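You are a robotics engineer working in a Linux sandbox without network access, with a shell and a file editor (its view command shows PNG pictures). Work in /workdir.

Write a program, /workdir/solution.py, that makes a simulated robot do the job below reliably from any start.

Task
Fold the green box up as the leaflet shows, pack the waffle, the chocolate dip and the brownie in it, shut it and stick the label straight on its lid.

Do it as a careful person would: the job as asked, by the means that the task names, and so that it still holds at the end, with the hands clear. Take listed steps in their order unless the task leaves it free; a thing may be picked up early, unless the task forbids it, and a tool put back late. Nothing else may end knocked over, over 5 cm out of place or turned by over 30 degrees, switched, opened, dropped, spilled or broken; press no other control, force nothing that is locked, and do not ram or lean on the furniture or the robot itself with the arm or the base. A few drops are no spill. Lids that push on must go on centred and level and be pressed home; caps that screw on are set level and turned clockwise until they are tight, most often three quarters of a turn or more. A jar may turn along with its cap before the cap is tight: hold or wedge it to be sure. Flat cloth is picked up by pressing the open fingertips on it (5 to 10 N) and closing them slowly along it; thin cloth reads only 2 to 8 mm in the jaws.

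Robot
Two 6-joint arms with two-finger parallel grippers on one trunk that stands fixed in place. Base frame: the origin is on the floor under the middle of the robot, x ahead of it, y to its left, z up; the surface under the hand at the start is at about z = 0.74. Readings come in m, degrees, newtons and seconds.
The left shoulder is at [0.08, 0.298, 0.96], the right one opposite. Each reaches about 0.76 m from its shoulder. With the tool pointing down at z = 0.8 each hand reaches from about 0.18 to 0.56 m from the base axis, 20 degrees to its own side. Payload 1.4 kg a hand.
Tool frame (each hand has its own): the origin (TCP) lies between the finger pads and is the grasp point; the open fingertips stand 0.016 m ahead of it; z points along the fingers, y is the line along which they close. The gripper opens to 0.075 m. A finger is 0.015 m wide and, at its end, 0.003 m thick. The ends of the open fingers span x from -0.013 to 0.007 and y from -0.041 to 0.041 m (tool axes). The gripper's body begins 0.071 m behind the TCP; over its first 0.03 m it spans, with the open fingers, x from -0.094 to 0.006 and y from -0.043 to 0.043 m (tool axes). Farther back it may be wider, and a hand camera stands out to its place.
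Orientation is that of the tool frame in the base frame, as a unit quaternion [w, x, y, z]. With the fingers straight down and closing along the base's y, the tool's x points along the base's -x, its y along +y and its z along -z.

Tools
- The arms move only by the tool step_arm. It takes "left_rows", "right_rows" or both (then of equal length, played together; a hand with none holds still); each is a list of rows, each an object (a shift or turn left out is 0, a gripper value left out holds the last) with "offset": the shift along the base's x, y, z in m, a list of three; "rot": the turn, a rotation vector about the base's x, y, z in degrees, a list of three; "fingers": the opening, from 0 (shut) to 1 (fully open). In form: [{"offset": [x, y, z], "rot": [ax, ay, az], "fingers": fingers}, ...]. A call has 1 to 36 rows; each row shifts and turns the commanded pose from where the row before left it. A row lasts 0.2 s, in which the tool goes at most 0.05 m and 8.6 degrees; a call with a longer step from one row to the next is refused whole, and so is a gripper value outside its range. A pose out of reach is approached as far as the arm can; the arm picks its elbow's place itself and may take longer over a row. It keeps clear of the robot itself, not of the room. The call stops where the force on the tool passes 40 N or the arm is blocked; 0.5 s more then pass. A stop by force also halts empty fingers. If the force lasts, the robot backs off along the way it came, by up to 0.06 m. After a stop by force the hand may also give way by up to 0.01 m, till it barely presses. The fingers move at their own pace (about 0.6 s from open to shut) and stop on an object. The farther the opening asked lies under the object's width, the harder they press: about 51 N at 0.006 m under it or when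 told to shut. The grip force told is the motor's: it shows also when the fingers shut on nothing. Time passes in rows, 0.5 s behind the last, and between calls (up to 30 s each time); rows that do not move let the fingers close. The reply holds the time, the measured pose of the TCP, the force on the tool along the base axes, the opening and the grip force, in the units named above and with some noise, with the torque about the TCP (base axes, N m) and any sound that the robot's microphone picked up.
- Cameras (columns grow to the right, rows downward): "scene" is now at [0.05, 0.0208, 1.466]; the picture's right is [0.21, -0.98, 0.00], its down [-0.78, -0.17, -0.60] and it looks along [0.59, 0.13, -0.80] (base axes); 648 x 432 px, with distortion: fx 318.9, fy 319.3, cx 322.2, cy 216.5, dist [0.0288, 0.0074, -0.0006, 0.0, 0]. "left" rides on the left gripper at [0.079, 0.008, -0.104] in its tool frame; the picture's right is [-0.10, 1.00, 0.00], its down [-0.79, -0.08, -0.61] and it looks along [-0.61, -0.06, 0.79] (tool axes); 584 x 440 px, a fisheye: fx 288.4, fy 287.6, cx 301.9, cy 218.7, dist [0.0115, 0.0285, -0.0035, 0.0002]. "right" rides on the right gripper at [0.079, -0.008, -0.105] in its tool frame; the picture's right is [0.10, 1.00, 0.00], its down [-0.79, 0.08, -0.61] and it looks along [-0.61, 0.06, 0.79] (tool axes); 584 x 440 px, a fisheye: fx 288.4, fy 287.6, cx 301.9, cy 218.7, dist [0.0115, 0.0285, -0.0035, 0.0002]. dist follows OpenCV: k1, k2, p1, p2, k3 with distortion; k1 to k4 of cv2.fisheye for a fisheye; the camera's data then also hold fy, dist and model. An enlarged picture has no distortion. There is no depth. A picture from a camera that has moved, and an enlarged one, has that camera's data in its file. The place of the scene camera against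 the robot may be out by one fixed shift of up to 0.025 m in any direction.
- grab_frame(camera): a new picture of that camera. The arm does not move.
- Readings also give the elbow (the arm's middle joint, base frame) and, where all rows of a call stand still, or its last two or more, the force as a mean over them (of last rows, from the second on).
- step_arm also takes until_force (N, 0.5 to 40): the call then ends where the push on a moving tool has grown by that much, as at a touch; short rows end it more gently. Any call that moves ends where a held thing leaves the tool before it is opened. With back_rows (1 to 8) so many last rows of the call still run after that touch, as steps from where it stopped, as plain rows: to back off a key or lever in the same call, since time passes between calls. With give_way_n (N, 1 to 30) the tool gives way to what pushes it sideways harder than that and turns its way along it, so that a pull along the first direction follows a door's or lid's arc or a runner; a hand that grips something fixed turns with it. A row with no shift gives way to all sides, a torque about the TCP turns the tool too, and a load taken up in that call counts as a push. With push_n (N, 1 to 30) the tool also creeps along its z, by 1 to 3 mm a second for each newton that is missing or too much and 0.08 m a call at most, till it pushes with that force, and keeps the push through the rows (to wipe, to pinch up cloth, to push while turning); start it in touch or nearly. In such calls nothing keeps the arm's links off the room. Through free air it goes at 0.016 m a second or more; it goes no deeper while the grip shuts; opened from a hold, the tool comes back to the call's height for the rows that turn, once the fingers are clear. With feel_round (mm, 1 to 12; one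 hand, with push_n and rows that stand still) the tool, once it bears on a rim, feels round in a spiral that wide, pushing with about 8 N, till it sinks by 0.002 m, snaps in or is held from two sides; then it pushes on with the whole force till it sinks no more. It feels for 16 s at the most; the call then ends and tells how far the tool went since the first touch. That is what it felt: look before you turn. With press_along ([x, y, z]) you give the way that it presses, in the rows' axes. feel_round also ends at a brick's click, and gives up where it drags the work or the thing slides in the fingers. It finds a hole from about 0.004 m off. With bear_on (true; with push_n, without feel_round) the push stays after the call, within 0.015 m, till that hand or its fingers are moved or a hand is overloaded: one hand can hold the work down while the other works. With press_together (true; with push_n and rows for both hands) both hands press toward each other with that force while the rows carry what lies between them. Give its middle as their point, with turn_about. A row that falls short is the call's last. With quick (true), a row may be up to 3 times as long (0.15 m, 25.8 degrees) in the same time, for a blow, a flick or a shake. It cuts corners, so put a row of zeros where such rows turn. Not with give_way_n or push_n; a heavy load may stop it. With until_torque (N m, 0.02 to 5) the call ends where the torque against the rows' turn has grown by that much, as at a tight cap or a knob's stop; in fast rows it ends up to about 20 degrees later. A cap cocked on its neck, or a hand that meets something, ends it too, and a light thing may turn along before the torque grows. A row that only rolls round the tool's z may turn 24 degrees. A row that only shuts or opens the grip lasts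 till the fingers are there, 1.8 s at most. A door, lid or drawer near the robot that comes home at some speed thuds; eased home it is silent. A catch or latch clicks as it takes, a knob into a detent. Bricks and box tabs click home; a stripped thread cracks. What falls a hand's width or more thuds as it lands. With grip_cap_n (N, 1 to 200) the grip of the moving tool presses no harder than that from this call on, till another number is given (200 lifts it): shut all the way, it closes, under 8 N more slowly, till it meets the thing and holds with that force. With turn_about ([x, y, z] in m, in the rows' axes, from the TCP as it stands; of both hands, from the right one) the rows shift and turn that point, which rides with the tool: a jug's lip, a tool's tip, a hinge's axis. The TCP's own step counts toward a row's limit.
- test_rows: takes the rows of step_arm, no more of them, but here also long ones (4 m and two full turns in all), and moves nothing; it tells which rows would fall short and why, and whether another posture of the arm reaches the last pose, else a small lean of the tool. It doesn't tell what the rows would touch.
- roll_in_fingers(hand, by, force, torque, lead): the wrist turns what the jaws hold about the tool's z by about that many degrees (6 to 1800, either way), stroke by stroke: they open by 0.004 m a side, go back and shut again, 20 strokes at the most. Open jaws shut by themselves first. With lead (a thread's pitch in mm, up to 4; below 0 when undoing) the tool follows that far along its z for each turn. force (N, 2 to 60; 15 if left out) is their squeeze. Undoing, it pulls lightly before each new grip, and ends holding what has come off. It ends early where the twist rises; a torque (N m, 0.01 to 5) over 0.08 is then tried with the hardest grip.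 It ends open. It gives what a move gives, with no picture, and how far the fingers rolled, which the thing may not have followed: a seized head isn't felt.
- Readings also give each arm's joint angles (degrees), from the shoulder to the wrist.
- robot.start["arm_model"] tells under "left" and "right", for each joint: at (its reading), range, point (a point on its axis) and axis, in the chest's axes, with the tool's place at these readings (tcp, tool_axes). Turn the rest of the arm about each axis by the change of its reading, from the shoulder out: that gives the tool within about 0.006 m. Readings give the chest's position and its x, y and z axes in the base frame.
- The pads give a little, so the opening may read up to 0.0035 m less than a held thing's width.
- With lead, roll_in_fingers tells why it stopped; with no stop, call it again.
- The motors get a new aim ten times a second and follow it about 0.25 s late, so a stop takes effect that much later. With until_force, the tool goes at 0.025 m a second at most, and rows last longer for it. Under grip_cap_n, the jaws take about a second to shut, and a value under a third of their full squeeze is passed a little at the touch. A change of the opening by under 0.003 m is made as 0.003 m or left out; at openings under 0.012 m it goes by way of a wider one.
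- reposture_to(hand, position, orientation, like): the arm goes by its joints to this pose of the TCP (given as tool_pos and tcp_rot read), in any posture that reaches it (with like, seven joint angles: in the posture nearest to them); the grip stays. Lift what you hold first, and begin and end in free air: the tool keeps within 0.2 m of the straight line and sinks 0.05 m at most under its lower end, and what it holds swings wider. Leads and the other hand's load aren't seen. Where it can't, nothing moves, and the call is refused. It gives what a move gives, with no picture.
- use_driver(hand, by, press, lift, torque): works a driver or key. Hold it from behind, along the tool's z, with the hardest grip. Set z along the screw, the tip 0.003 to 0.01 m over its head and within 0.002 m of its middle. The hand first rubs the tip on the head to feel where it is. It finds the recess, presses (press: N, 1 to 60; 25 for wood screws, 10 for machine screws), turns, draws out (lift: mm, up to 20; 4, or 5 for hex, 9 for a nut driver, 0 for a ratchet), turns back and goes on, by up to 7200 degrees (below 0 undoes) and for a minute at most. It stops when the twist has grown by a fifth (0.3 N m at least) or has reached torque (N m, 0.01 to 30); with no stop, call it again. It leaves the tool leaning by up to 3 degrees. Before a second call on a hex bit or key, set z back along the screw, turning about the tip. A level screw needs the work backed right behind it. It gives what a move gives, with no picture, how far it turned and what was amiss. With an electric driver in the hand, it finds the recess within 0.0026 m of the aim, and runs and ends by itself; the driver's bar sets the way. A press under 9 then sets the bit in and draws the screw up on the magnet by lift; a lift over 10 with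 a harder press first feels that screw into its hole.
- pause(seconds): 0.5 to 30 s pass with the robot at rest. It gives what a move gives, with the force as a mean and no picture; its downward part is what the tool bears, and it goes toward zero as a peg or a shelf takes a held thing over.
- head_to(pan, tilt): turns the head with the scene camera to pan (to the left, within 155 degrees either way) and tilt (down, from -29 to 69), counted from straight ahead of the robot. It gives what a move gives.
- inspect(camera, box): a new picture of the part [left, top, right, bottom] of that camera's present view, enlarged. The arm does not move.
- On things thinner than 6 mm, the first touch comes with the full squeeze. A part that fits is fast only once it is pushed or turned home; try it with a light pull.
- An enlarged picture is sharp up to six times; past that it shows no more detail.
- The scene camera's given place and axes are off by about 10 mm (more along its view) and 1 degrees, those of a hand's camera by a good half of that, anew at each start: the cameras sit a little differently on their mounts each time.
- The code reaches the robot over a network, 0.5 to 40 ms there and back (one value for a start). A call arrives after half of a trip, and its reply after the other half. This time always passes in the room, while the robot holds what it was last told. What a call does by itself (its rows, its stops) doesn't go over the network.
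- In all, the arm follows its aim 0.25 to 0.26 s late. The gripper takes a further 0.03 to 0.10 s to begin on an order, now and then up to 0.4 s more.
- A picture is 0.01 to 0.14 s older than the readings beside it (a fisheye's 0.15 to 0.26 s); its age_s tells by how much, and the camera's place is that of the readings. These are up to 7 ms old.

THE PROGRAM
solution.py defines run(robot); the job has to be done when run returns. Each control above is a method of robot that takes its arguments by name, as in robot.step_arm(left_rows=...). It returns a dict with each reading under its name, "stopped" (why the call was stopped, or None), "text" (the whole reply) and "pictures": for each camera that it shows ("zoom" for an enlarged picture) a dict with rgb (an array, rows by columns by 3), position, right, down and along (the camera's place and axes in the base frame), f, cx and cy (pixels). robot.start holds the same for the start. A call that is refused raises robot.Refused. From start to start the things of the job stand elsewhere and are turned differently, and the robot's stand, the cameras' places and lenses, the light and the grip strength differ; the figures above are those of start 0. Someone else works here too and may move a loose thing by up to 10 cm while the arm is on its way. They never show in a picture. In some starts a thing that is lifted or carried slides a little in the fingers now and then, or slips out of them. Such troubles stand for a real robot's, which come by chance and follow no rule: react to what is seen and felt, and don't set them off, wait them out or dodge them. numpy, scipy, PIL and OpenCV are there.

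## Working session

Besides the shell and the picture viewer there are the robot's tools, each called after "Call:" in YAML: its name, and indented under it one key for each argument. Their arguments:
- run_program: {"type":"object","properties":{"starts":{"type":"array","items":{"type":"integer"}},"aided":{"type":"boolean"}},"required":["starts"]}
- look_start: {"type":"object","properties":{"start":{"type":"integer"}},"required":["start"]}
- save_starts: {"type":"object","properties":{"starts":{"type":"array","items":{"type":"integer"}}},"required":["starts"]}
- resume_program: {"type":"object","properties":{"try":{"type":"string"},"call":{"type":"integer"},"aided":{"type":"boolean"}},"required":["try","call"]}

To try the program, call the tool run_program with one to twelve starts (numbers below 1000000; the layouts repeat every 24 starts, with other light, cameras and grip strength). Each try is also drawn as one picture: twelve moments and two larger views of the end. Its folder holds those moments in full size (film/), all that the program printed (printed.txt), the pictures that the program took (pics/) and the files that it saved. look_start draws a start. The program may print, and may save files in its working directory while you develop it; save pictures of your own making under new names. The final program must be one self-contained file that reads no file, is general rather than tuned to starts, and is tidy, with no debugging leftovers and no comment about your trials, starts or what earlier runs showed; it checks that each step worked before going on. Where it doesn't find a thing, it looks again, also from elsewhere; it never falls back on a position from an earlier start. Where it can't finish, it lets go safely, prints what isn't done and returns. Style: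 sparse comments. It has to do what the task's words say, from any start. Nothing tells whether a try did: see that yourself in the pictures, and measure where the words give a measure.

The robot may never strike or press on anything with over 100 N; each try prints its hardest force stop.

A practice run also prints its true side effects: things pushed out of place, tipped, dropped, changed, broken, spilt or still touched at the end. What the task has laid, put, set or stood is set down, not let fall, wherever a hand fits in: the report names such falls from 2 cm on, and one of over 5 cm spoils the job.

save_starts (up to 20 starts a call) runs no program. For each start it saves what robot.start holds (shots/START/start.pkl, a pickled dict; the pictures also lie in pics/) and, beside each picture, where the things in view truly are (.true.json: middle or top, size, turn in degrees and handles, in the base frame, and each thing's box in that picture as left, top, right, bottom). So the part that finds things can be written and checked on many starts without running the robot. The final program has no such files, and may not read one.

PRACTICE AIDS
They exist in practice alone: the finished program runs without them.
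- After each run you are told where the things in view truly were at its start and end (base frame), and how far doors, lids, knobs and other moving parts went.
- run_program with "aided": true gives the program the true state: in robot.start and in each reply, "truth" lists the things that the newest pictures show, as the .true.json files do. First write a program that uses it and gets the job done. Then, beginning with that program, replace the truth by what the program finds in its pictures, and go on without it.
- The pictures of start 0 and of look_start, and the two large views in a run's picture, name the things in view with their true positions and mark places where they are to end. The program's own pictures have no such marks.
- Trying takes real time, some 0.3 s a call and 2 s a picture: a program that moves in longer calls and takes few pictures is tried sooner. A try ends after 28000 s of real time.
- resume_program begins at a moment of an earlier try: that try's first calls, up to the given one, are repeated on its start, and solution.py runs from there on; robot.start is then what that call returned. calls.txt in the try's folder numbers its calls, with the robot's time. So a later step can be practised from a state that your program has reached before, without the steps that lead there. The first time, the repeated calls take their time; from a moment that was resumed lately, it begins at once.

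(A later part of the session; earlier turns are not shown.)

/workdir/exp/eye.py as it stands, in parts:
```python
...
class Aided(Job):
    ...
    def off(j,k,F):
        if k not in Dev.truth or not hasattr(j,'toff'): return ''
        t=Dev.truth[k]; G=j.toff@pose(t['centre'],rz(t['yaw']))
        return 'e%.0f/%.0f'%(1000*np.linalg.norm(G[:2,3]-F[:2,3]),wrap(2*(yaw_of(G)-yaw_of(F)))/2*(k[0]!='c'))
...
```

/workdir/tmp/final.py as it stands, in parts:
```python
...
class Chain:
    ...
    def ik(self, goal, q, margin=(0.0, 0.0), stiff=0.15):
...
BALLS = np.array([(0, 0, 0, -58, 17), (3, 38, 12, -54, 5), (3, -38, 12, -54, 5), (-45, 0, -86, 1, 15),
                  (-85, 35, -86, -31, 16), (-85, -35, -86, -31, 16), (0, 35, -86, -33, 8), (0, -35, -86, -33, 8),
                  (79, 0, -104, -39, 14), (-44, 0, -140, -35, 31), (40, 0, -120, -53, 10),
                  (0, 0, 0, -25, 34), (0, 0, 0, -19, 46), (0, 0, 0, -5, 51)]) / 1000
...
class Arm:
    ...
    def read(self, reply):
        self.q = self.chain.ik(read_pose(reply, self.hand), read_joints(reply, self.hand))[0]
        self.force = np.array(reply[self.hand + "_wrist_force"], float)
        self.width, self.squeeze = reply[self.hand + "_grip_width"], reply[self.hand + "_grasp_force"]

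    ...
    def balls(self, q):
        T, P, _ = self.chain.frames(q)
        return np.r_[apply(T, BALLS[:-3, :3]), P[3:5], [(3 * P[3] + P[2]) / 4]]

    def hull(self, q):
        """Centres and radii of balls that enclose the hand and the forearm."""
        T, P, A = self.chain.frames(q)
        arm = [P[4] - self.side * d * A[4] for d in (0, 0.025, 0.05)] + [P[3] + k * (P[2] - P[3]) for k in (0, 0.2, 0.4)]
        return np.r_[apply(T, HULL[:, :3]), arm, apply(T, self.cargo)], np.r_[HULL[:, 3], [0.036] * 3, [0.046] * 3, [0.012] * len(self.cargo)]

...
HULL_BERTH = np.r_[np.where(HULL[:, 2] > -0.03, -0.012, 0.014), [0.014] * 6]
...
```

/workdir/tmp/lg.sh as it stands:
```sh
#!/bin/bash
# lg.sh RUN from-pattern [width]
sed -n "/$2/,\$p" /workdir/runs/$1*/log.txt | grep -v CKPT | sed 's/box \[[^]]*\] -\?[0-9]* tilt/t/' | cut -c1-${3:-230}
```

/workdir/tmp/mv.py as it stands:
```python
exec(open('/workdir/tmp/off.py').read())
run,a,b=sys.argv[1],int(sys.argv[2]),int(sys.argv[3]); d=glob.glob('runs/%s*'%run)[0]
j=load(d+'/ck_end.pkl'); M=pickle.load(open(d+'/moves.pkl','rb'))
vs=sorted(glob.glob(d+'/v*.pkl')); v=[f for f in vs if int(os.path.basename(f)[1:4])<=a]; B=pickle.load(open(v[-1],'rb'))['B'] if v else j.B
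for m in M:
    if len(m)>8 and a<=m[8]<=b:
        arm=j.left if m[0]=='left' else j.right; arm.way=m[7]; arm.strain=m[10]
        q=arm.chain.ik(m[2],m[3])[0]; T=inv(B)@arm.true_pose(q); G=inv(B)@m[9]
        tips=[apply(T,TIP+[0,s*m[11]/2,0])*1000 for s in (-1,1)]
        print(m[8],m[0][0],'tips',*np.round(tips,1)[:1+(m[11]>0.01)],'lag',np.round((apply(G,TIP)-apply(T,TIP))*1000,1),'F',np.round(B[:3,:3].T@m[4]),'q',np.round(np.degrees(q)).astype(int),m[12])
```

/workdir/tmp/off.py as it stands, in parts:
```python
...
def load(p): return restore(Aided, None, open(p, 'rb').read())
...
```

```bash
cd /workdir && python3 tmp/mv.py 087_start91 552 584 | cut -c1-200; sed -n 1,60p src/60_fold.py
```

```text
552 r tips [114.2 -30.   39.2] [ 82.5 -30.2  42.1] lag [2.3 7.7 4.4] F [-0.  1.  3.] q [ 40  24 130 -12 110  36]  oF4
553 r tips [112.  -30.1  37.5] [ 80.3 -30.2  39.7] lag [4.5 7.8 6.4] F [ 3. -1.  3.] q [ 41  25 129 -12 112  36]  oF3
554 r tips [107.6 -28.5  39. ] [ 75.8 -29.1  40.7] lag [8.9 6.4 5.1] F [ 3. -1.  1.] q [ 41  25 128 -10 112  35]  oF3
555 r tips [111.2 -27.2  38.5] [ 79.4 -27.7  40. ] lag [5.3 5.1 5.8] F [ 2. -1.  1.] q [ 40  26 128 -10 112  35]  oF3
556 r tips [112.5 -26.3  38.5] [ 80.8 -26.6  40. ] lag [4.  4.1 5.7] F [ 1. -2.  1.] q [ 40  26 128 -10 112  35]  oF2
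557 r tips [103.7 -26.2  38.5] lag [1.5 3.8 6.3] F [ 2. -2.  2.] q [ 40  26 127  -9 113  34]  oF3
558 r tips [103.8 -26.2  38.5] lag [1.4 3.8 6.3] F [ 2. -2.  2.] q [ 40  26 127  -9 113  34]  oF4
559 r tips [103.6 -28.3  36.3] lag [0.1 2.3 2.1] F [-1. -4. 24.] q [ 39  25 130 -12 110  34]  oF3
561 l tips [-166.8   42.   160.7] [-166.6   76.   162. ] lag [4.3 0.2 1.7] F [-0. -1.  1.] q [ -1  40  72  70  37 -94]  oF23
562 l tips [-124.2   41.7  130.2] [-123.9   75.7  131.2] lag [2.7 1.2 3.7] F [-1.  3. -0.] q [  4  40  80  55  37 -84]  oF23
563 l tips [-123.8   43.1  130. ] [-123.6   77.   131.1] lag [ 2.3 -0.1  3.9] F [-1.  2. -0.] q [  4  40  80  54  37 -84]  oF24
564 l tips [-121.3   43.5  130.7] [-121.    77.5  131.8] lag [-0.2 -0.6  3.1] F [-1.  3. -1.] q [  4  40  80  54  36 -84]  oF23
565 l tips [-120.9   42.1  134.2] [-120.8   76.1  135.4] lag [-0.5  0.8 -0.4] F [-1.  4. -1.] q [  4  40  80  54  36 -83]  oF23
566 l tips [-121.3   52.3  134.5] lag [-0.1  6.5 -0.1] F [-1.  2. -0.] q [  4  40  80  56  36 -83]  oF23
567 l tips [-85.5  29.7 132.2] lag [0.4 1.4 1. ] F [-2. -4.  1.] q [ 38  19 120  -3 132  33] wL=102 oF23
568 l tips [-107.6   31.2  131.2] lag [0.6 2.8 2.1] F [-1. -6.  2.] q [ 19  11 134 -21  81  -7] wL=58 oF23
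569 l tips [-93.3  23.1 131.5] [-122.1   39.9  131.8] lag [-0.2  3.   1.7] F [-0. -0. -0.] q [ 19  11 134 -20  81  -7] wL=51 oF25
570 l tips [-114.1   -7.3  172.1] [-142.7    9.6  173.1] lag [-2.4 -6.7 -9.3] F [1. 3. 1.] q [ 17  -3 140 -14  80  -8]  oF26
571 l tips [-431.  -195.9  226.7] [-460.9 -210.5  226.3] lag [ 0.5 -0.8  1.7] F [ 3. -3. -3.] q [-41   5  98  79  91 -15]  oF23
573 l tips [-152.1   33.8  133.8] [-151.5  102.2  134.4] lag [ 3.1 -0.4  0.3] F [ 1. -1.  2.] q [  0  45  71  66  37 -91]  oF23
574 l tips [-151.2   34.4  133.5] [-150.8  102.8  134.1] lag [ 2.4 -1.   0.6] F [ 1. -1.  1.] q [  0  45  71  65  36 -90]  oF22
575 l tips [-151.    33.6  133.6] [-150.4  102.   133.6] lag [ 2.  -0.2  0.8] F [ 1. -3.  0.] q [  1  45  71  66  36 -90]  oF23
576 l tips [-148.2   32.3  131.3] [-147.7  100.7  130.9] lag [-0.7  1.1  3.3] F [-1.  4.  0.] q [  1  45  71  65  36 -90]  oF23
577 l tips [-149.    31.3  133.1] [-148.6   99.7  132.2] lag [0.1 2.1 1.8] F [ 0. -0. -1.] q [  1  45  71  66  36 -90]  oF23
578 l tips [-102.6   33.4  131.3] [-101.5  101.5  131.4] lag [-1.6 -0.2  3. ] F [-1.  5. -1.] q [  6  44  75  56  36 -81] wL=71 oF24
578 r tips [103.2 -23.9  38.1] lag [ 0.5 -2.2  0.3] F [ 2. -2. 24.] q [ 39  26 129 -12 110  33] wL=71 oF5
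579 l tips [-84.5  57.9 133.2] [-85.6 118.8 137.7] lag [ 18.4 -21.4  -1. ] F [-7.  5.  2.] q [  9  42  75  46  39 -74] oR=90 wL=53 oF25
579 r tips [105.5 -25.7  35.9] lag [-1.8 -0.4  2.4] F [ 4. -1. 24.] q [ 39  26 130 -12 110  34] oR=90 wL=53 oF9
580 l tips [-83.8  60.  133.6] [-84.8  96.5 135.7] lag [ 19.6 -18.4  -0.2] F [-5.  4.  0.] q [  9  41  78  45  40 -73] wL=51 oF23
580 r tips [104.9 -26.1  36.5] lag [-1.2 -0.1  1.8] F [ 1. -3. 23.] q [ 39  25 130 -12 110  34] wL=51 oF6
581 l tips [-79.   58.8 130.2] [-79.3  70.6 130.3] lag [14.4 -5.8  4.2] F [-1.  2. -1.] q [ 10  40  80  46  40 -72]  oF22
581 r tips [103.8 -24.   37.7] lag [-0.1 -2.1  0.6] F [ 2. -4. 22.] q [ 39  25 130 -12 110  34]  oF2
582 l tips [-78.1  58.5 130.1] [-78.3  70.3 130.2] lag [13.5 -5.5  4.2] F [-2.  3. -0.] q [ 10  40  80  46  40 -72]  oF22
583 l tips [-78.   41.5 129.6] [-79.7 115.7 135.1] lag [ 14.1 -19.7   2. ] F [-3.  5. -0.] q [ 10  40  80  43  40 -72] lid=14 oF22
584 l tips [-150.1   -4.9  133.9] [-149.8   69.8  134. ] lag [ 1.  -0.9  0.4] F [ 1. -4. -0.] q [  0  37  85  60  36 -90]  oF22
# ---------------------------------------------------------------- folding

class Folder(Arranger):
    """Moves that fold the box. Places are in mm in the box frame; s is -1 on the left and 1 on the right."""

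    def at(self, tip, along, camera=(0, -1, 0), finger=None, width=OPEN):
        """Tool pose; with `finger` (a direction), the tip of the finger on that side goes to `tip`."""
        T = tool(mm(*tip), along, camera)
        if finger is not None:
            T = T @ pose([0, -width / 2 * np.sign(T[:3, 1] @ finger), 0])
        return self.B @ T

    def on_panel(self, name, angles, tip, along, camera):
        return panel_poses(self.B, angles)[name] @ tool(mm(*tip), along, camera)

    def spot(self, name, point, **angles):
        """A point of a panel, in the box frame, with some creases at other angles than they are now."""
        return apply(panel_poses(np.eye(4), {**self.angles, **angles})[name], mm(*point)) * 1000

    def turning(self, T, point, axis, torque):
        """The force at the fingertips that puts this torque on a crease."""
        axis = self.force(*axis)
        lever = apply(T, TIP) - apply(self.B, mm(*point))
        lever -= axis * (lever @ axis)
        return torque * np.cross(axis, lever) / (lever @ lever)

    def hold(self, arm, spot=None, along=None):
        """Keeps a fingertip pressed on the box's floor, anew if the box has moved under it."""
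        if spot is None:
            spot, along = ((30, 20, 0), (-0.55, 0, -1)) if arm is self.right else ((-16, 14, 0), (0.4, 0.6, -1))

        def press(arm):
            T = self.at(spot, along)
            self.approach(arm, raised(T, 0.012), 0.0, tolerance=0.003)
            self.go({arm: T}, step=0.004)
            self.bear({arm: [0, 0, -17]})
            self.bear({arm: [0, 0, -17 + np.clip(arm.force[2] - 24, 0, 4)]}, 1)

        for _ in range(4):
            if arm.load[2] < -12 and np.linalg.norm((apply(inv(self.B) @ arm.T, TIP) - mm(*spot))[:2]) < 0.012:
                return
            if arm.load.any():
                self.let_go(arm, 0.03)
            self.put_back()
            self.trying(press, arm)
            self.look()
        raise Trouble("the box can't be held down")

    def put_back(self):
        """Slides the half-folded box back to its place: by its front wall, or with two fingertips while that is low."""
        for _ in range(3):
            d, a = gap(self.B, self.place)
            if d < 0.018 and a < 9:
                return
            self.park()
            if self.angles["front"] > 60:
                self.trying(self.tow, self.right)
            else:
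                self.trying(self.drag, self.drag_paths([self.place]))
            self.park()
```

```bash
cd /workdir && cat > tmp/t1.py <<'E'
exec(open('/workdir/tmp/off.py').read())
for s in (93,107,89,88,90,104):
    j=load('runs/087_start%d/ck_end.pkl'%s)
    print(s,[np.round(np.degrees(a.offsets),1) for a in j.arms])
E
OMP_NUM_THREADS=1 python3 tmp/t1.py; cat src/75_label.py; grep -n "grip_cap_n" src/*.py | grep -v "self.grip("
```

```text
93 [array([ 0.4, -0.9,  3.1, -0.3,  2.1,  0.2]), array([-0.2, -1.1,  2.1,  0.6, -1.3,  2.9])]
107 [array([ 0.9, -0.2,  0.4, -0. ,  0.5, -0.3]), array([ 0.1, -0.8,  2.4, -0.2,  0.1,  2.6])]
89 [array([ 0. , -1.1,  1.1,  2. ,  1.5, -1.3]), array([ 0.3, -0.2,  0.9, -0.7, -0.3,  0.3])]
88 [array([-0.7, -1.8,  2.4, -2. , -1.6, -0.2]), array([ 0.3, -0.5,  2.6, -5.1, -1.2,  0.7])]
90 [array([ 0.3, -1. ,  1.4,  2.7, -0.4,  1.9]), array([ 0.3, -0.2,  0.8,  4. ,  1.7,  3.9])]
104 [array([ 0.2, -0.2, -0.5, -1. ,  0.8, -2.5]), array([-0.8, -0.5,  1.6, -1.9, -1.5,  0.5])]
# ---------------------------------------------------------------- the label

STICK_AT = pose([0.02, 0, LID_TOP])
FINGER_BACKS = np.array([(x, s * (3 + b / 4), 16 - b) for s in (-1, 1) for b in range(0, 88, 6) for x in (7, -1 - 0.9 * b)]
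                        + [(x, s * 43, z) for s in (-1, 1) for x in range(-94, 7, 20) for z in (-71, -101)]) / 1000
# The robot keeps its arms farther apart than their shapes ask for, except at the fingertips.
HULL_BERTH = np.r_[np.where(HULL[:, 2] > -0.03, -0.012, 0.014), [0.014] * 6]


def nip(style, v, z):
    """Jaws across the label's faces: tilted about its width by one angle, and turned in that plane by the other."""
    tilt, turn, side = style
    along = rx(-tilt) @ rz(turn) @ [0, 1, 0]
    return tool(mm(turn / 6, v, z), along, side * np.cross(rx(-tilt)[:, 2], along))


def laying_height(style):
    """How near the lid the fingertips can come before another part of the hand meets the box, in mm."""
    P = apply(STICK_AT @ nip(style, -26, 0), FINGER_BACKS)
    over = (np.abs(P[:, 0]) < 0.11) & (np.abs(P[:, 1]) < 0.068)
    return max(20, 1000 * (LID_TOP - P[over, 2].min()) + 4)


def fits_feeder(style):
    """Whether the open jaws come to the label with one finger over it and one under it, clear of the feeder."""
    for back in (0, 10, 20, 30):
        T = nip(style, -33, 2) @ pose(mm(0, 0, -back))
        for s in (-1, 1):
            P = apply(T, (FINGER + [0, 0.021, 0]) * [1, s, 1])
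            if (((distance(np.eye(4), LABEL + 0.004, P) < 0) & (np.sign(s * T[2, 1]) * P[:, 2] < 0.003)).any()
                    or ((distance(inv(LABEL_ON_FEEDER), FEEDER + 0.008, P) < 0) & (P[:, 2] < 0.005)).any()):
                return False
    return True


class Labeller(Shutter):
    def label_plans(self, B):
        """A rating, an arm, its pinch at the feeder, the like pinch on a box at B, and the other hand's poses; the best first."""
        box, pinnings = cKDTree(box_points(B, SHUT)), {arm: self.pinnings(self.other(arm), B) for arm in self.arms}

        def taking(arm, style):
            T = self.label @ nip(style, -33, 2)
            least = 12 if fits_feeder(style) else -1000
            for T in (T, T @ pose(mm(0, 0, -30)), self.label @ nip(style, -10, 75)):
                if least > -4:
                    q, ease = arm.comfort(T)
                    least = min(least, ease, 1000 * arm.room(q, box).min() - 14)
            return least - 0.4 * abs(style[0] - 35) if least > -4 else -1000

        def laying(arm, style):
            low, least, joints = laying_height(style), 12, []
            for place in ((-12, 70), (-26, low), (-62, low + 6)):
                q, ease = arm.comfort(B @ STICK_AT @ nip(style, *place))
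                least, joints = min(least, ease), joints + [q]
                if least < -4:
                    return -1000, []
            spare, pins = self.pinning(arm, joints[1:], pinnings[arm])
            return least + min(spare, 5) - 0.6 * low - 0.7 * abs(style[0] - 38), pins

        plans = []
        for arm, turn, side in product(self.arms, range(-75, 76, 15), (1, -1)):
            ease, take = max((taking(arm, style), style) for tilt in (20, 30, 40, 50, 60) for style in [(tilt, turn, side)])
            if ease > -500:
                rating, pins, lay = max(((*laying(arm, style), style) for tilt in (35, 42, 50, 60) for style in [(tilt, turn, side)]),
                                        key=lambda r: r[0])
                plans.append((rating + ease, arm, take, lay, pins))
        return [plan for plan in sorted(plans, key=lambda plan: -plan[0]) if plan[0] > -500]

    def nudge(self, arm):
        """Turns the shut box by some 12 degrees, with a push on this arm's end of its front wall."""
        def tip(v):
            return self.at((arm.side * 80, v, 32), (-arm.side * 0.2, tan(25), -1), (arm.side, 0, 0))

        self.approach(arm, tip(-84), 0.0, tolerance=0.003)
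        self.go({arm: tip(-36)}, step=0.005, loads={arm: self.force(0, 1.5, 0)})
        self.go({arm: [tip(-60), raised(tip(-70), 0.07)]}, step=0.012, loads={arm: np.zeros(3)})

    def peel_label(self, arm, style):
        ready = nip(style, -33, 2) @ pose(mm(0, 0, -30))
        up = np.clip(0.09 - (ready @ arm.mount)[2, 3], 0.01, 0.11)
        self.approach(arm, raised(self.label @ ready, up), 0.56, clear=0.12, tolerance=None)
        if not self.look_at_label(arm) and self.attempt % 2 == 0:
            raise Trouble("the label is not where it was seen")
        self.go({arm: self.label @ ready}, step=0.012, tolerance=0.003)
        self.go({arm: self.label @ nip(style, -33, 2)}, step=0.006, tolerance=0.001)
        if np.linalg.norm(arm.lag) > 0.006:
            raise Stopped("the jaws don't get to the label")
        self.grip(arm, 0.0, grip_cap_n=20)
        self.go({arm: [self.label @ nip(style, v, z) for v, z in ((-31, 12), (-26, 25), (-18, 45), (-10, 75))]}, step=0.006)
        if self.look_at_label(arm):
            raise Trouble("the label has stayed on the feeder")

    def pinnings(self, arm, B):
        """Poses in which this arm's fingertips can press on the label's far half, with its hull there and just above."""
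        poses = [B @ STICK_AT @ tool(mm(arm.side * 6, 29, 0), (-arm.side * out, ahead, -1), camera) for out in (0.3, 0.6, 0.9, 1.3)
                 for ahead in (-0.6, -0.3, 0, 0.3) for camera in ((0, -1, 0), (arm.side, -1, 0), (arm.side, 0, 0), (-arm.side, -1, 0))]
        return [(T, [arm.hull(q), arm.hull(arm.solve(raised(T, 0.04), q)[0])]) for T in poses for q, ease in [arm.comfort(T)] if ease > 4]

    def pinning(self, arm, joints, choices):
        """The pinnings that stay farthest from the arm that lays the label, and the best one's room to spare (mm)."""
        hulls = [arm.hull(q) for q in joints]

        def spare(others):
            return 1000 * min((np.linalg.norm(a[:, None] - b, axis=-1) - (ra + HULL_BERTH)[:, None] - rb - HULL_BERTH).min()
                              for a, ra in hulls for b, rb in others)

        rated = sorted(((spare(others), T) for T, others in choices), key=lambda c: 10 * c[1][2, 2] - min(c[0], 15))
        return rated[0][0] if rated else -1000, [T for _, T in rated[:6:3]]

    def lay_label(self, arm, style, pins):
        """Touches the far end down and unrolls the label; the other hand pins it while the fingers are drawn off its glue."""
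        low, F, other = laying_height(style), self.B @ STICK_AT, self.other(arm)
        free = 0.078 * np.array(polar(style[0] + 5, 1000))

        def tip(z):
            return F @ nip(style, np.interp(z, [10, free[1] - 10, free[1]], [-33, 38 - free[0], 45 - free[0]]), z)

        self.approach(arm, tip(free[1] + 12), None, clear=0.12, tolerance=0.001)
        self.trace("over", arm)
        self.go({arm: [tip(z) for z in np.linspace(free[1], low, 6)]}, step=0.004, tolerance=0.001)
        self.trace("laid", arm)
        for T in pins:
            if self.trying(self.press_on, other, T):
                break
        self.trace("pinned", other)
        self.play({arm: [raised(tip(low), 0.003)] * 3}, 0.13, grip_cap_n=200)
        self.go({arm: F @ nip(style, -62, low + 6)}, step=0.004)
        self.trace("off", arm)
        self.let_go(other, 0.025)
        self.go({other: shifted(other.goal, self.force(other.side * 0.08, 0, 0.02))})

    def press_on(self, arm, T):
        self.approach(arm, raised(T, 0.004), 0.0, clear=LID_TOP + 0.03, tolerance=None)
        self.go({arm: T}, step=0.004, loads={arm: [0, 0, -3]})
        self.bear({arm: [0, 0, -7]}, 3)
        if np.linalg.norm(arm.lag) > 0.015:
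            raise Stopped("the fingertips don't get to the label")

    def rub_label(self, arm):
        for u, v in ((0, 30), (0, 0), (-15, -33), (15, -33)):
            self.press_on(arm, self.label @ tool(mm(u, v, 0), (-0.3, 0.15, -1), (0, -1, 0)))
            self.let_go(arm, 0.025)
src/55_slide.py:38:                   for arm, T in first.items()}, 0.0, grip_cap_n=200)
src/60_fold.py:315:                      {arm: push, holder: hold - push * [0.5, 0.5, 0]}, grip_cap_n=200)
src/70_lid.py:48:            self.play({arm: path}, np.linspace(width, narrower, len(path) + 1)[1:] / OPEN, {arm: push, holder: hold - 0.5 * push}, grip_cap_n=20)
src/75_label.py:126:        self.play({arm: [raised(tip(low), 0.003)] * 3}, 0.13, grip_cap_n=200)
```

```bash
cd /workdir && for s in 88 90; do tmp/lg.sh 087_start$s "== stick_label" 170 | sed 's/ \(F\|B\|feL\|beL\|oL\|tL\|iL\|feR\|beR\|oR\|tR\|iR\|wL\|wR\|lid\|tuck\)=[0-9-]*//g' | awk '/TEXT/{n++; if(n>2) next} !/TEXT/{n=0} {print}' | head -48; echo; done
```

```text
[749] == stick_label cpu 85
[751] look  [450, 31] -89   448/105 
[752] survey l[318, -261],-104 e3/1 packed b c w
[752] label plan right (60, -15, -1) (35, -15, -1) 8
[754] close label 0.77 [-6. -5.  3.] 1.4
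[761] STOPPED stopped in row 4 (right hand): the held thing left the tool; the commanded pose is now the measured one
[763] close label 0.14 [ 22. -20.   2.] -1.1
[768] over b[427, 62, 751],91,t0 l[463, 9, 856],-90,t41 r tip [ 18.  -14.7 131.7] err [0.5 0.  1.6] F [-3.  2. -1.] g53.4 w0
[772] laid b[427, 62, 751],91,t0 l[457, 9, 825],-90,t17 r tip [ 17.7 -29.5  88.7] err [ 0.2 -0.2  0.7] F [ 2. -1.  1.] g53.0 w0
[772] route left via 1 spare 4 least 21
[775] TEXT left r3 meet the other arm; 0.006 m and 1.0
[775] pinned b[427, 62, 751],91,t0 l[456, 9, 825],-89,t24 l tip [13.1 28.  67.1] err [-0.9 -1.  -0.9] F [-2. -6.  8.] g38.0 w0
[776] TEXT right r1 meet the other arm; 0.022 m and 2.0
[777] TEXT right r1 meet the other arm; 0.021 m and 2.0
[787] trying the arms can't follow a path
[788] TEXT right r1 meet the other arm; 0.004 m and 1.0
[789] TEXT right r1 meet the other arm; 0.005 m and 1.0
[827] look  [450, 31] -89   462/95 
[828] top 0.90 b[427, 62, 751],91,t0 l[456, 8, 809],-88,t2
[851] aim left [-2.6  4.3 -0.9] 2.89
[853] aim right [-1.6 10.2  0.9] 2.1
[853] DONE
[854] end  
[854] things b[427, 62, 751],91,t0 l[456, 8, 809],-88,t2

[754] == stick_label cpu 105
[757] aim left [-1.2  0.3 -0.9] 0.37
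[758] look  [438, 18] -88 ERR[-2, 0, 0]  424/94 
[759] survey l[457, -349],-114 e4/-0 packed c b w
[759] label plan right (40, -30, -1) (35, -30, -1) 17
[761] close label 1.03 [-0.  2.  1.] 0.3
[772] close label 0.29 [ 23. -17.   1.] -0.2
[777] over b[437, 56, 751],92,t0 l[474, 3, 849],-87,t41 r tip [ 15.5 -14.6 128.3] err [ 0.5  0.2 -1.8] F [ 0.  0. -1.] g18.7 w0
[782] laid b[435, 59, 751],92,t0 l[466, 3, 823],-87,t14 r tip [ 13.8 -30.   86.3] err [-1.2 -0.8 -1.7] F [-5.  2. -1.] g19.5 w0
[782] route left via 3 spare 4 least 22
[783] TEXT left r21 meet the other arm; 0.008 m and 0.0
[784] TEXT left r1 meet the other arm; 0.017 m and 1.0
[798] trying the arms can't follow a path
[801] TEXT left r1 meet the other arm; 0.008 m and 0.0
[805] pinned b[434, 60, 751],92,t0 l[465, 4, 823],-88,t17 l tip [10.9 27.3 66.1] err [-3.1 -1.7 -1.9] F [2. 4. 9.] g38.3 w0
[807] off b[434, 60, 751],92,t0 l[462, 3, 813],-87,t7 r tip [ 16.  -62.7  88. ] err [ 1.  -0.7 -6. ] F [-5.  1. -1.] g0.0 w9
[813] aim left [ 0.6 -0.2  2.4] 0.19
[814] look  [435, 22] -88   451/97 
[815] top 0.94 b[434, 60, 751],92,t0 l[462, 3, 809],-87,t2
[836] DONE
[837] end t 0 | 
[837] things b[434, 60, 751],92,t0 l[462, 3, 809],-87,t2
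```

```bash
cd /workdir && cat > tmp/t2.py <<'E'
exec(open('/workdir/tmp/off.py').read())
import re
names=['b%d'%i for i in range(6)]+['mot1','mot2','cam','camarm']+['f%s%d'%(s,i) for s in 'ab' for i in range(4)]+['w0','w1','w2','fa0','fa1','fa2']
bn=['tcp','tipa','tipb','body','crka','crkb','bda','bdb','cam','mot','camarm','P3','P4','fore']
for d in sorted(glob.glob('runs/08[67]_start*')):
    try: j=load(d+'/ck_end.pkl'); M=pickle.load(open(d+'/moves.pkl','rb'))
    except Exception: continue
    log=open(d+'/log.txt').read()
    hits=[int(x) for x in re.findall(r'\[(\d+)\] TEXT [^\n]*meet the other',log)]
    firsts=[h for h in hits if not any(0<h-k<4 for k in hits)]
    pinned=[int(x) for x in re.findall(r'\[(\d+)\] pinned',log)]
    for c in sorted(set(firsts+pinned)):
        q={}
        for m in M:
            if m[8]<=c: a=j.left if m[0]=='left' else j.right; q[a]=a.chain.ik(m[2],m[3])[0]
        (a,ra),(b,rb)=[x.hull(q[x]) for x in j.arms]
        D=np.linalg.norm(a[:,None]-b,axis=-1)-ra[:len(a),None]-rb[:len(b)]
        D=D[:24,:24]-HULL_BERTH[:,None]-HULL_BERTH
        i,k=np.unravel_index(D.argmin(),D.shape)
        l,r=[x.balls(q[x]) for x in j.arms]; E=np.linalg.norm(l[:,None]-r,axis=-1)-BALLS[:,4,None]-BALLS[:,4]
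        i2,k2=np.unravel_index(E.argmin(),E.shape)
        print(d[5:],c,'HIT' if c in firsts else '   ','pin' if c in pinned else '   ','hull %.0f %s-%s'%(1000*D.min(),names[i],names[k]),'balls %.0f %s-%s'%(1000*E.min(),bn[i2],bn[k2]))
E
OMP_NUM_THREADS=1 python3 tmp/t2.py
```

```text
086_start76 734 HIT     hull 26 fb2-fa3 balls 19 tcp-tipb
086_start76 755     pin hull 17 fa2-fa2 balls 20 tipb-tcp
086_start77 697     pin hull 33 fb2-cam balls 36 tcp-tipb
086_start78 275 HIT     hull 15 fa2-w2 balls 39 fore-crkb
086_start79 358 HIT     hull -12 fa2-w2 balls 21 fore-crkb
086_start84 350 HIT     hull -41 w2-w2 balls 15 P4-P4
086_start84 709     pin hull 17 fa2-fa0 balls 22 tipb-tcp
086_start85 390 HIT     hull -41 w2-w2 balls 17 P4-P4
086_start86 740     pin hull 21 fb0-fb0 balls 11 tipa-tcp
086_start87 697     pin hull 20 cam-cam balls 32 tcp-tipa
087_start104 327 HIT     hull -38 w2-w2 balls 20 P4-P4
087_start104 725     pin hull 33 cam-fb2 balls 31 tcp-tipa
087_start88 775 HIT pin hull 9 cam-fa2 balls 30 tcp-tcp
087_start89 722     pin hull 6 cam-fa2 balls 34 tcp-tipb
087_start90 783 HIT     hull 29 fb2-fa3 balls 23 tipa-tipb
087_start90 805     pin hull 15 fa2-fa0 balls 29 tipb-tcp
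087_start92 304 HIT     hull -41 w1-w2 balls 10 P4-P4
087_start94 679     pin hull 20 fa2-fb0 balls 28 tcp-tcp
087_start95 876     pin hull 27 fa2-fb0 balls 38 tcp-tipa
087_start96 669     pin hull 20 fb3-cam balls 40 tipa-tcp
```

```bash
cd /workdir && sed -n 60,363p src/60_fold.py | sed -n '1,8p;37,304p'
```

```text
            self.park()
            self.look()

    def tow(self, arm):
        self.approach(arm, self.on_panel("front", self.angles, (arm.side * 35, -104, -0.8), (-arm.side * 0.2, 1, 0), (arm.side, 0, 0)), 0.5)
        self.grip(arm, 0.0, grip_cap_n=35)
        self.turn_box(arm, self.place)
        self.release(arm, 0.03)

        if z < 16:
            down = 3.5 + 0.7 * harder
            self.approach(arm, pad(x + 10, 5), 1.0, tolerance=0.005)
            if arm.lag[2] < -0.008:
                raise Stopped("a finger has landed on something")
            push([(x + 9, -2), (x + 6, -3)], 0, 0.003, down)
            push([(x + 2, -3), (x - 2, -3)], 7, 0.003, down)
            push([(x - 3, -3), (x - 4, -3)], 9.5 + harder, 0.003, down - 0.5)
            push([(x - 2, max(7, z)), polar(15, np.hypot(x, z) - 2)], 7 + harder, 0.003)
        else:
            self.approach(arm, pad(x + 14, max(3, z - 22)), 1.0, tolerance=0.005)
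            push([(x - 4, max(3, z - 22))], 3, 0.004)
        for points, newtons in stages:
            points = [p for p in points if p[0] < x - 3]
            if points:
                push(points, newtons if z < 16 else min(newtons, 3), 0.006 if newtons else 0.009)
        return pad

    def crease_back_ear(self, arm):
        pad = self.edge_stroke(arm, 100, 84, polar(self.angles["bear" + "LR"[arm.side > 0]], 56.3), (
            ([polar(a, 52) for a in (20, 28, 36)], 6), ([(34, 31), (26, 31)], 3.5), ([polar(a, 40) for a in (62, 75)], 0.5),
            ([polar(a, 42) for a in range(85, 176, 10)], 0)))
        self.bear({arm: [0, 0, -6]}, 7)
        self.trace("flat", arm)
        self.go({arm: [pad(*polar(a, r)) for a, r in ((160, 44), (130, 46), (100, 50), (80, 60), (80, 90))]},
                step=0.015, loads={arm: np.zeros(3)})

    def lift_front_ear(self, arm):
        pad = self.edge_stroke(arm, 100, -90, polar(self.angles["fear" + "LR"[arm.side > 0]], 56.3), (
            ([polar(a, 52) for a in (20, 24, 28)], 2.8), ([polar(a, 45) for a in (34, 47)], 0), ([polar(47, 45)], 0)))
        self.go({arm: [pad(62, 25), pad(66, 60)]}, step=0.012)

    def lift_front_wall(self, arm):
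        """Takes the raised ear as a handle, bends the front wall up by it and lays the ear flat again."""
        s, name = arm.side, "fear" + "LR"[arm.side > 0]

        def leaning(wall, lean):
            return self.on_panel(name, {"front": wall, name: 55}, (s * 126, -92, -0.8), (-s, tan(lean), 0), (0, -1, 0))

        lean = max((12, 15, 18, 21), key=lambda lean: min(arm.comfort(leaning(wall, lean))[1] for wall in (0, 56)))
        T = leaning(0, lean)
        lower = apply(inv(self.B), apply(T, TIP) - 0.015 * T[:3, 1] * np.sign(T[2, 1])) * 1000

        def under(x, z):
            return shifted(T, self.force(s * (100 + x) - lower[0], 0, z - lower[2]) / 1000)

        self.approach(arm, under(68, 5), 0.4, tolerance=0.003)
        self.go({arm: [under(50, 5), under(40, 8), T]}, step=0.006)
        self.grip(arm, 0.0)
        self.go({arm: [leaning(a, lean) for a in (10, 20, 30, 40, 50, 56, 45, 35, 25)]}, turn=4)
        self.grip(arm, 0.4)
        self.go({arm: arm.goal @ pose([0, 0, -0.045])})

    def flatten_front_ear(self, arm):
        s, name = arm.side, "fear" + "LR"[arm.side > 0]
        wall = self.angles["front"] - 4

        def tip(w):
            p = apply(panel_poses(np.eye(4), {"front": wall, name: w})[name], mm(s * 146, -100, 1)) * 1000
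            return self.at(p, (-s * 0.25, 0, -1))

        self.approach(arm, tip(45), 0.0, tolerance=None)
        self.go({arm: [tip(w) for w in (30, 15, 0, -8, -8, 15, 45)]}, step=0.005)

    def overbend_front_wall(self, arm):
        s = arm.side

        def tip(x, z, lean):
            return self.at((s * 42, -61.6 - x, z), (-s * 0.2, tan(lean), -1), (s, 0, 0))

        def arc(angles, radius, lean, torque):
            path = [tip(*polar(a, radius), lean) for a in angles]
            self.go({arm: path}, step=0.005 if angles[0] > 100 else 0.008, loads={arm: self.turning(path[-1], (0, -61.6, 0), (-1, 0, 0), torque)})

        first = self.angles["front"]
        x, z = polar(first, 67.7)
        self.approach(arm, tip(x + 18, max(6, z - 22), 19), 0.0, tolerance=0.004)
        self.go({arm: tip(x - 3, max(6, z - 22), 24)}, step=0.006)
        for angles in ((20, 35), (50, 65), (80, 95), (110, 125)):
            if angles[0] > first - 5:
                arc(angles, 54, 24, 0.3 if angles[0] > 1.6 * first else 0.08)
        arc((135, 145), 56, 15, 0.4)
        for torque in (0.9, 1.15, 1.35, 1.5):
            arc((163,), 56, 15, torque)
            if np.linalg.norm(arm.force) > 30:
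                break
        self.bear({arm: arm.load}, 12)
        self.trace("flat", arm)
        self.go({arm: [tip(*polar(a, 54), 15) for a in (155, 140)]}, step=0.01, loads={arm: np.zeros(3)})
        self.go({arm: [tip(*polar(a, 54), 15) for a in (120, 100, 85)] + [tip(25, 60, 10), tip(25, 100, 10)]}, step=0.015)

    def crease_front_ear(self, arm):
        """Sweeps the upright ear round with a fingertip, low down so that the wall isn't pushed over."""
        s, wall = arm.side, min(self.angles["front"], 86) - 4

        def tip(w, up=0, off=4):
            (c, n), roll = polar(w, 1), np.interp(w, [10, 90], [70, 50])
            front, out = np.interp(w, [0, 40, 100, 150], [0.6, 0.45, 0, -0.3]), np.interp(w, [0, 60, 120, 170], [0, 0.25, 0.3, 0.2])
            ahead, inward = polar(roll, 1)
            z = 11 + up + max(0, 35 * n * np.cos(np.radians(wall)))
            return self.at((s * (100 + 35 * c + off * n), -61.6 + 35 * n - off * c, z), (-s * out, front, -1),
                           (-s * inward, -ahead, -front * ahead - out * inward))

        first = self.angles["fear" + "LR"[s > 0]] - 8
        self.approach(arm, tip(first, off=15), 0.0, tolerance=0.004)
        for last, newtons in ((30, 1), (90, 1.3), (150, 2.2), (180, 2.5)):
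            if last > first:
                c, n = polar(last, newtons)
                self.go({arm: [tip(w) for w in np.linspace(first, last, int(last - first) // 10 + 2)]}, step=0.01,
                        loads={arm: self.force(-s * n, c, 0)})
                first = last
        self.trace("flat", arm)
        self.go({arm: [tip(w, up) for w, up in ((160, 0), (140, 15), (115, 35), (95, 55), (80, 85))]}, step=0.015,
                loads={arm: np.zeros(3)})

    def side_edge(self, side):
        u, _, z = self.spot("inner" + "LR"[side > 0], (side * 242.5, 0, 0))
        return side * u - 103.3, z

    def lift_side(self, arm):
        pad = self.edge_stroke(arm, 103.3, 0, self.side_edge(arm.side), (
            ([(126, 41), (116, 46)], 4 + self.attempt % 3), ([(100, 52), (86, 59)], 2), ([polar(45, 102), polar(55, 104)], 0.5),
            ([polar(a, r) for a, r in ((65, 108), (75, 112), (87, 116), (99, 118))], 0)))
        self.bear({arm: np.zeros(3)})
        self.trace("up", arm)
        self.go({arm: [pad(*polar(a, r)) for a, r in ((70, 120), (55, 126), (42, 140), (40, 165), (50, 190))]}, step=0.02)

    def raise_back_wall(self, arm):
        """Pinches the back ear's corner and carries it round: the hand turns with it at first, then the ear pivots between the pads."""
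        s, name, holder = arm.side, "bear" + "LR"[arm.side > 0], self.other(arm)
        first, ear = self.angles["back"], self.angles[name]

        def pinch(wall, lean):
            """The ear is turned in a little on the way, so that the fingers pass the front ear."""
            square, turned = (panel_poses(self.B, {"back": wall, name: w})[name] for w in (90, np.interp(wall, [45, 80], [min(ear, 95), 110])))
            T = tool(apply(square, mm(s * 144, 104, -0.8)), self.force(0, tan(lean), -1), self.force(0, -1, 0))
            return turned @ inv(square) @ T @ pose(mm(-1, 0, 8))

        lean = next((lean for lean in range(4, 30, 2) if arm.comfort(pinch(first, lean))[0][2] > np.radians(49)), 30)
        self.approach(arm, raised(pinch(first, lean), 0.03), 0.6, tolerance=0.002)
        self.go({arm: pinch(first, lean)}, step=0.005, tolerance=0.002)
        if np.linalg.norm(arm.lag) > 0.008:
            raise Stopped("the jaws have missed the back ear")
        self.grip(arm, 0.0, grip_cap_n=22)
        hold = min(22.5, -holder.load[2] + 6)
        self.bear({holder: [0, 0, -hold]}, 4)
        rigid, torque, last = first + 40 - lean, 0.65, first
        for wall in [first + 8, rigid] + [wall for wall in (34, 46, 60, 75, 88) if wall > rigid + 7] + [96]:
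            path = [pinch(w, np.interp(w, [first, rigid], [lean, 39.5])) for w in np.linspace(last, wall, 4)[1:]]
            pull = self.turning(path[-1], (0, 61.6, 0), (1, 0, 0), torque if wall > rigid else 0.3)
            load = pull + 10 * (wall > rigid) * unit(np.cross(self.force(1, 0, 0), pull))
            self.go({arm: path}, step=0.005, loads={arm: load, holder: [*(-0.5 * load[:2]), -hold if wall < 70 else -15]})
            self.trace("wall %d %.2f" % (wall, torque), arm)
            torque, last = np.clip(torque + 8 * (wall > rigid) * arm.lag @ unit(pull), 0.45, 1.1), wall
        self.grip(arm, 0.0, grip_cap_n=30)
        self.play({arm: [arm.T] * 3}, loads={arm: [0, 0, -13], holder: np.zeros(3)})

    def trim_back_wall(self, arm):
        """Leaves the held back wall just short of upright: any farther in, the lid's wing would catch the side flap."""
        for _ in range(6):
            by = 88 - self.angles["back"] - max(0, self.angles["lid"] + 1)
            if -2 < by < 2.5 or by > 35:
                break
            T = hinge(apply(self.B, mm(0, 61.6, 0)), self.B[:3, 0], np.radians(by + (by > 0))) @ arm.T
            if by > 0:
                T = hinge(T[:3, 3], self.B[:3, 0], min(0, np.radians(45) - np.arccos(-T[2, 2]))) @ T
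                self.go({arm: [T] * 3}, step=0.003, loads={arm: self.force(0, -min(4.5, 0.5 + 0.35 * by), -14 - min(4, 0.5 * by))})
                self.play({arm: [arm.T] * 3}, loads={arm: [0, 0, -14]})
            else:
                self.go({arm: [T] * 3}, step=0.003, loads={arm: arm.load + self.turning(T, (0, 61.6, 0), (1, 0, 0), max(0.03 * by, -0.12))})
            self.look("back")
        self.grip(arm, 0.0, grip_cap_n=40)
        square = hinge(apply(self.B, mm(arm.side * 100, 61.6, 0)), (0, 0, arm.side), np.radians(8))
        self.go({arm: square @ arm.goal}, turn=3)

    def right_front_wall(self, arm):
        """Pushes the front wall nearly upright, from outside or inside; any farther in, it would catch the side flaps."""
        way = np.sign(88 - self.angles["front"])

        def tip(wall):
            return self.at((arm.side * 62, -62.4 - 5.5 * way - 47 * tan(90 - wall), 47), (-arm.side * 0.2, tan(11 + 14 * way), -1), (arm.side, 0, 0))

        clear = shifted(tip(self.angles["front"]), self.force(0, -0.016 * way, 0))
        self.approach(arm, clear, 0.0, tolerance=0.003)
        self.go({arm: tip(86.5 + 1.5 * way * self.attempt)}, step=0.004, tolerance=0.001)
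        self.trace("righted", arm)
        self.go({arm: [clear, raised(clear, 0.05)]}, step=0.012)

    def roll_side(self, arm):
        """One fingertip pushes the side up and over; the other keeps the outer wall upright while the flap goes in."""
        s, c, holder = arm.side, "LR"[arm.side > 0], self.other(arm)
        hold, self.clicks = holder.load * [0, 0, 1], 0

        def tip(a, z, lean, width):
            return self.at((s * a, 18, z), (-s * tan(lean), tan(36), -1), finger=(-s, 0, 0), width=width / 1000)

        def about(centre, radius, angle, lean, width):
            return (*np.add(centre, polar(angle, radius)), lean, width)

        first, (a, z) = self.angles["outer" + c], self.side_edge(s)
        fresh = first + self.angles["top" + c] + self.angles["inner" + c] < 105
        if fresh:
            now = (a + 103.3 + 15, z - 20, 15, 14) if first < 62 else about((108, 0), 112, 75, 27, 54)
            stages = [([about((108, 0), 112, w, np.interp(w, [45, 80], [15, 30]), np.interp(w, [45, 90], [14, 62]))
                        for w in np.linspace(min(first + 8, 80), 90, 6)], 1.5, 0),
                      ([about((104, 68), 43, w, lean, 62) for w, lean in ((105, 34), (120, 40), (135, 45))], 3, 2)]
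        else:
            x, z = polar(first, 68)
            now = (103.3 + max(a + 12, x - 30), max(z - 20, 12) + 49.5, 45, 70)
            stages = [([about(np.add((103.3, 0), polar(w, 52)), 70, 135, 45, 70) for w in np.linspace(first - 5, 84, 5)], 5, 0)]
        # Pressed near its root, the flap bends at the upper crease, which lets the tabs drop later.
        stages += [([(70, 87, 45, 48)], 8, 3), ([(76, 73, 38, 36)], 7, 8), ([(74, 63, 28, 34), (69, 50, 16, 37)], 6, 7),
                   ([(60, 34, 5, 45), (57, 24, -2, 49), (64, 16, -10, 50)], 3, 3)]
        self.approach(arm, tip(*now), now[3] / 1000 / OPEN, clear=0.16, tolerance=None)
        for points, inward, down in stages:
            rows, now = ramp([now] + points, (7, 7, 3, 4)), points[-1]
            push = self.force(-s * inward, 0, -down) * (1 if fresh else 0.4)
            self.play({arm: [tip(*row) for row in rows]}, [row[3] / 1000 / OPEN for row in rows],
                      {arm: push, holder: hold - push * [0.5, 0.5, 0]}, grip_cap_n=200)
            self.trace("roll", arm)
            if arm.lag[2] < -0.022 or np.linalg.norm(arm.lag) > 0.025:
                raise Stopped("the side doesn't roll in")
        self.bear({arm: [0, 0, -2], holder: hold}, 2)
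        self.grip(arm, 0.0, grip_cap_n=35)
        self.trace("shut", arm)
        for _ in range(2):
            if 0.017 < arm.width < 0.036:
                # The tabs are caught on the floor: squeeze again, lower down.
                self.grip(arm, (arm.width + 0.008) / OPEN, grip_cap_n=200)
                self.go({arm: [tip(64, 10, -10, 50)] * 3}, step=0.004, loads={arm: [0, 0, -9]})
                self.bear({arm: np.zeros(3)}, 2)
                self.grip(arm, 0.0)
                self.trace("again", arm)
        if not 0.006 < arm.width < 0.026:
            raise Stopped("the side wall is not between the jaws")
        self.grip(arm, 0.0, grip_cap_n=10)
        self.go({arm: tip(75, 22, 0, 50)}, step=0.004, turn=3, loads={arm: np.zeros(3)})
        self.bear({arm: [0, 0, -13]})
        self.trace("down %s" % self.clicks, arm)
        self.press_ridge(arm)

    def press_ridge(self, arm):
        """Leans the jaws along the double wall till the palm presses its ridge and the tabs go home."""
        def astride(z):
            return self.at((arm.side * 100, 30, z), (0, tan(45), -1))

        self.grip(arm, 0.0, grip_cap_n=5)
        self.go({arm: astride(17)}, step=0.006, turn=3, loads={arm: np.zeros(3)})
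        self.trace("leaned %s" % self.clicks, arm)
        arm.contact = PALM
        for newtons in (12, 19, 25, 30):
            self.go({arm: [astride(10)] * 3}, step=0.003, loads={arm: [0, 0, -newtons]})
            self.trace("palm %s" % self.clicks, arm)
            if arm.force[2] > 30:
                break
        load = arm.load
        for _ in range(3):
            if self.clicks >= 2:
                break
            # The tabs stand beside their slots: squeeze them over, and let go of them under the palm's push.
            self.go({arm: [astride(19)] * 2}, step=0.003, loads={arm: np.zeros(3)})
            self.grip(arm, 0.0, grip_cap_n=45)
            self.trace("again", arm)
            self.go({arm: [astride(10)] * 3}, step=0.003, loads={arm: 0.7 * load})
            self.grip(arm, (arm.width + 0.0035) / OPEN)
            self.bear({arm: load}, 3)
            self.trace("palm %s" % self.clicks, arm)
```

```bash
cd /workdir && python3 tmp/rg.py 087_start90 226 232 2>&1 | cut -c1-200 | head -20; python3 tmp/mv.py 087_start93 166 173 | cut -c1-170;  python3 tmp/mv.py 087_start95 328 334 | cut -c1-170; python3 tmp/mv.py 087_start89 $(grep -m1 "CKPT wall20" runs/087_start89/log.txt | awk '{print $NF+1, $NF+10}') | cut -c1-170; grep -l test_rows exp/*.py | head
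```

```text
numpy/_core/fromnumeric.py:3860: RuntimeWarning: Mean of empty slice.
  return _methods._mean(a, axis=axis, dtype=dtype,
numpy/_core/_methods.py:144: RuntimeWarning: invalid value encountered in scalar divide
  ret = ret.dtype.type(ret / rcount)
087_start90 rms nan cpu 0 0
166 l tips [-453.5 -152.5  231.1] lag [-0.2 -3.8  1.1] F [ 2. -1. -2.] q [-41   5  95  77  88 -16]  oF19
168 l tips [ -44.9 -126.2   27.6] lag [ 2.8  1.1 -0.1] F [-0.  0.  2.] q [ 55  21 128   9  98 -34]  oF18
169 l tips [ -44.4 -109.9   26.5] lag [2.3 5.7 1.1] F [ 1. -3.  2.] q [ 54  23 128   5 101 -37]  oF19
170 l tips [-42.  -84.5  47.6] lag [-0.1  0.6  1.4] F [ 0. -1. -4.] q [ 50  21 124   9 100 -40] F=72 oF21
171 l tips [-43.1 -53.4  55.6] lag [ 1.  -2.9 -1.8] F [-4. -7.  1.] q [ 47  23 120  10  99 -44] F=102 oF20
172 l tips [-38.9 -32.6  48.6] lag [-3.2  2.5 -4.4] F [2. 1. 1.] q [ 44  27 116   9  98 -46] F=124 feL=1 beR=1 oF4
173 r tips [23.3 17.6 -2.3] lag [-7.1 -2.4  2.3] F [ 2.  3. 18.] q [27 59 74 31 66 28]  oF3
328 l tips [ -41.1 -145.3    6.4] lag [-0.8 -0.9 -0.4] F [ 1.  3. -2.] q [ 50  18 144  -4  96 -45]  oF21
329 l tips [ -43.1 -131.9    2.8] lag [1.1 6.8 3.2] F [ 1. -2.  2.] q [ 50  20 144  -8  99 -48]  oF20
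330 l tips [ -46.9 -112.1   29.9] lag [5.  6.2 1. ] F [-2. -7. -1.] q [ 47  15 140   0  99 -50] F=38 oF19
331 l tips [-42.  -74.3  58.3] lag [  0.1 -10.2  -9.4] F [-2. -5. -2.] q [ 43  14 135   3  99 -54] F=79 oF19
332 l tips [-40.8 -48.2  59.8] lag [-1.2 -8.8 -6. ] F [-2. -7.  1.] q [ 40  17 130   4  97 -57] F=102 oF20
333 l tips [-36.8 -26.2  52. ] lag [-5.2 -4.5 -7.7] F [1. 1. 0.] q [ 37  22 126   4  95 -59] F=123 feL=1 beR=1 tL=1 oF4
334 r tips [31.9 22.6 -2.5] lag [-6.3 -3.7  2.5] F [ 1.  4. 18.] q [30 61 69 32 64 32]  oF2
176 l tips [ -46.5 -145.1    5.5] lag [4.5 0.9 0.5] F [0. 1. 2.] q [ 53  20 140  -2  96 -39]  oF20
177 l tips [ -38.8 -141.5    6.9] lag [-3.2 -2.7 -0.9] F [-2. -1.  1.] q [ 54  20 140  -3  97 -39]  oF20
178 l tips [ -40.6 -143.2    6.3] lag [-1.4 -1.  -0.3] F [ 2.  2. -1.] q [ 54  20 140  -3  97 -38]  oF20
179 l tips [ -43.7 -127.9    2.7] lag [1.6 4.7 3.3] F [ 1. -1.  3.] q [ 53  22 141  -8  99 -41]  oF19
180 l tips [ -44.5 -114.1   27.2] lag [2.5 8.3 3.8] F [ 0. -4. -3.] q [ 50  18 137   1  98 -43] F=39 oF20
181 l tips [-43.5 -77.6  53.7] lag [ 1.5 -6.8 -4.7] F [-1. -4. -3.] q [ 46  16 131   4  99 -47] F=79 oF19
182 l tips [-42.  -52.7  56.3] lag [-0.  -4.1 -2.5] F [-2. -8.  1.] q [ 43  19 127   5  97 -50] F=102 oF21
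183 l tips [-40.5 -25.4  45.6] lag [-1.6 -5.2 -1.4] F [-2. -5.  2.] q [ 40  24 122   4  95 -53] F=129 feL=0 beR=1 oF20
184 l tips [-40.  -15.4  36.4] lag [-2.1 -0.3 -4.2] F [-2. -8.  8.] q [ 36  31 111  17  88 -55] F=142 feL=-13 feR=-12 oF19
185 l tips [-38.4  -7.5  24.9] lag [-3.7 -0.6 -8.5] F [ 1. -8. 20.] q [ 36  34 110  16  87 -55] F=154 feL=-48 feR=-48 oF21
exp/m1.py
```

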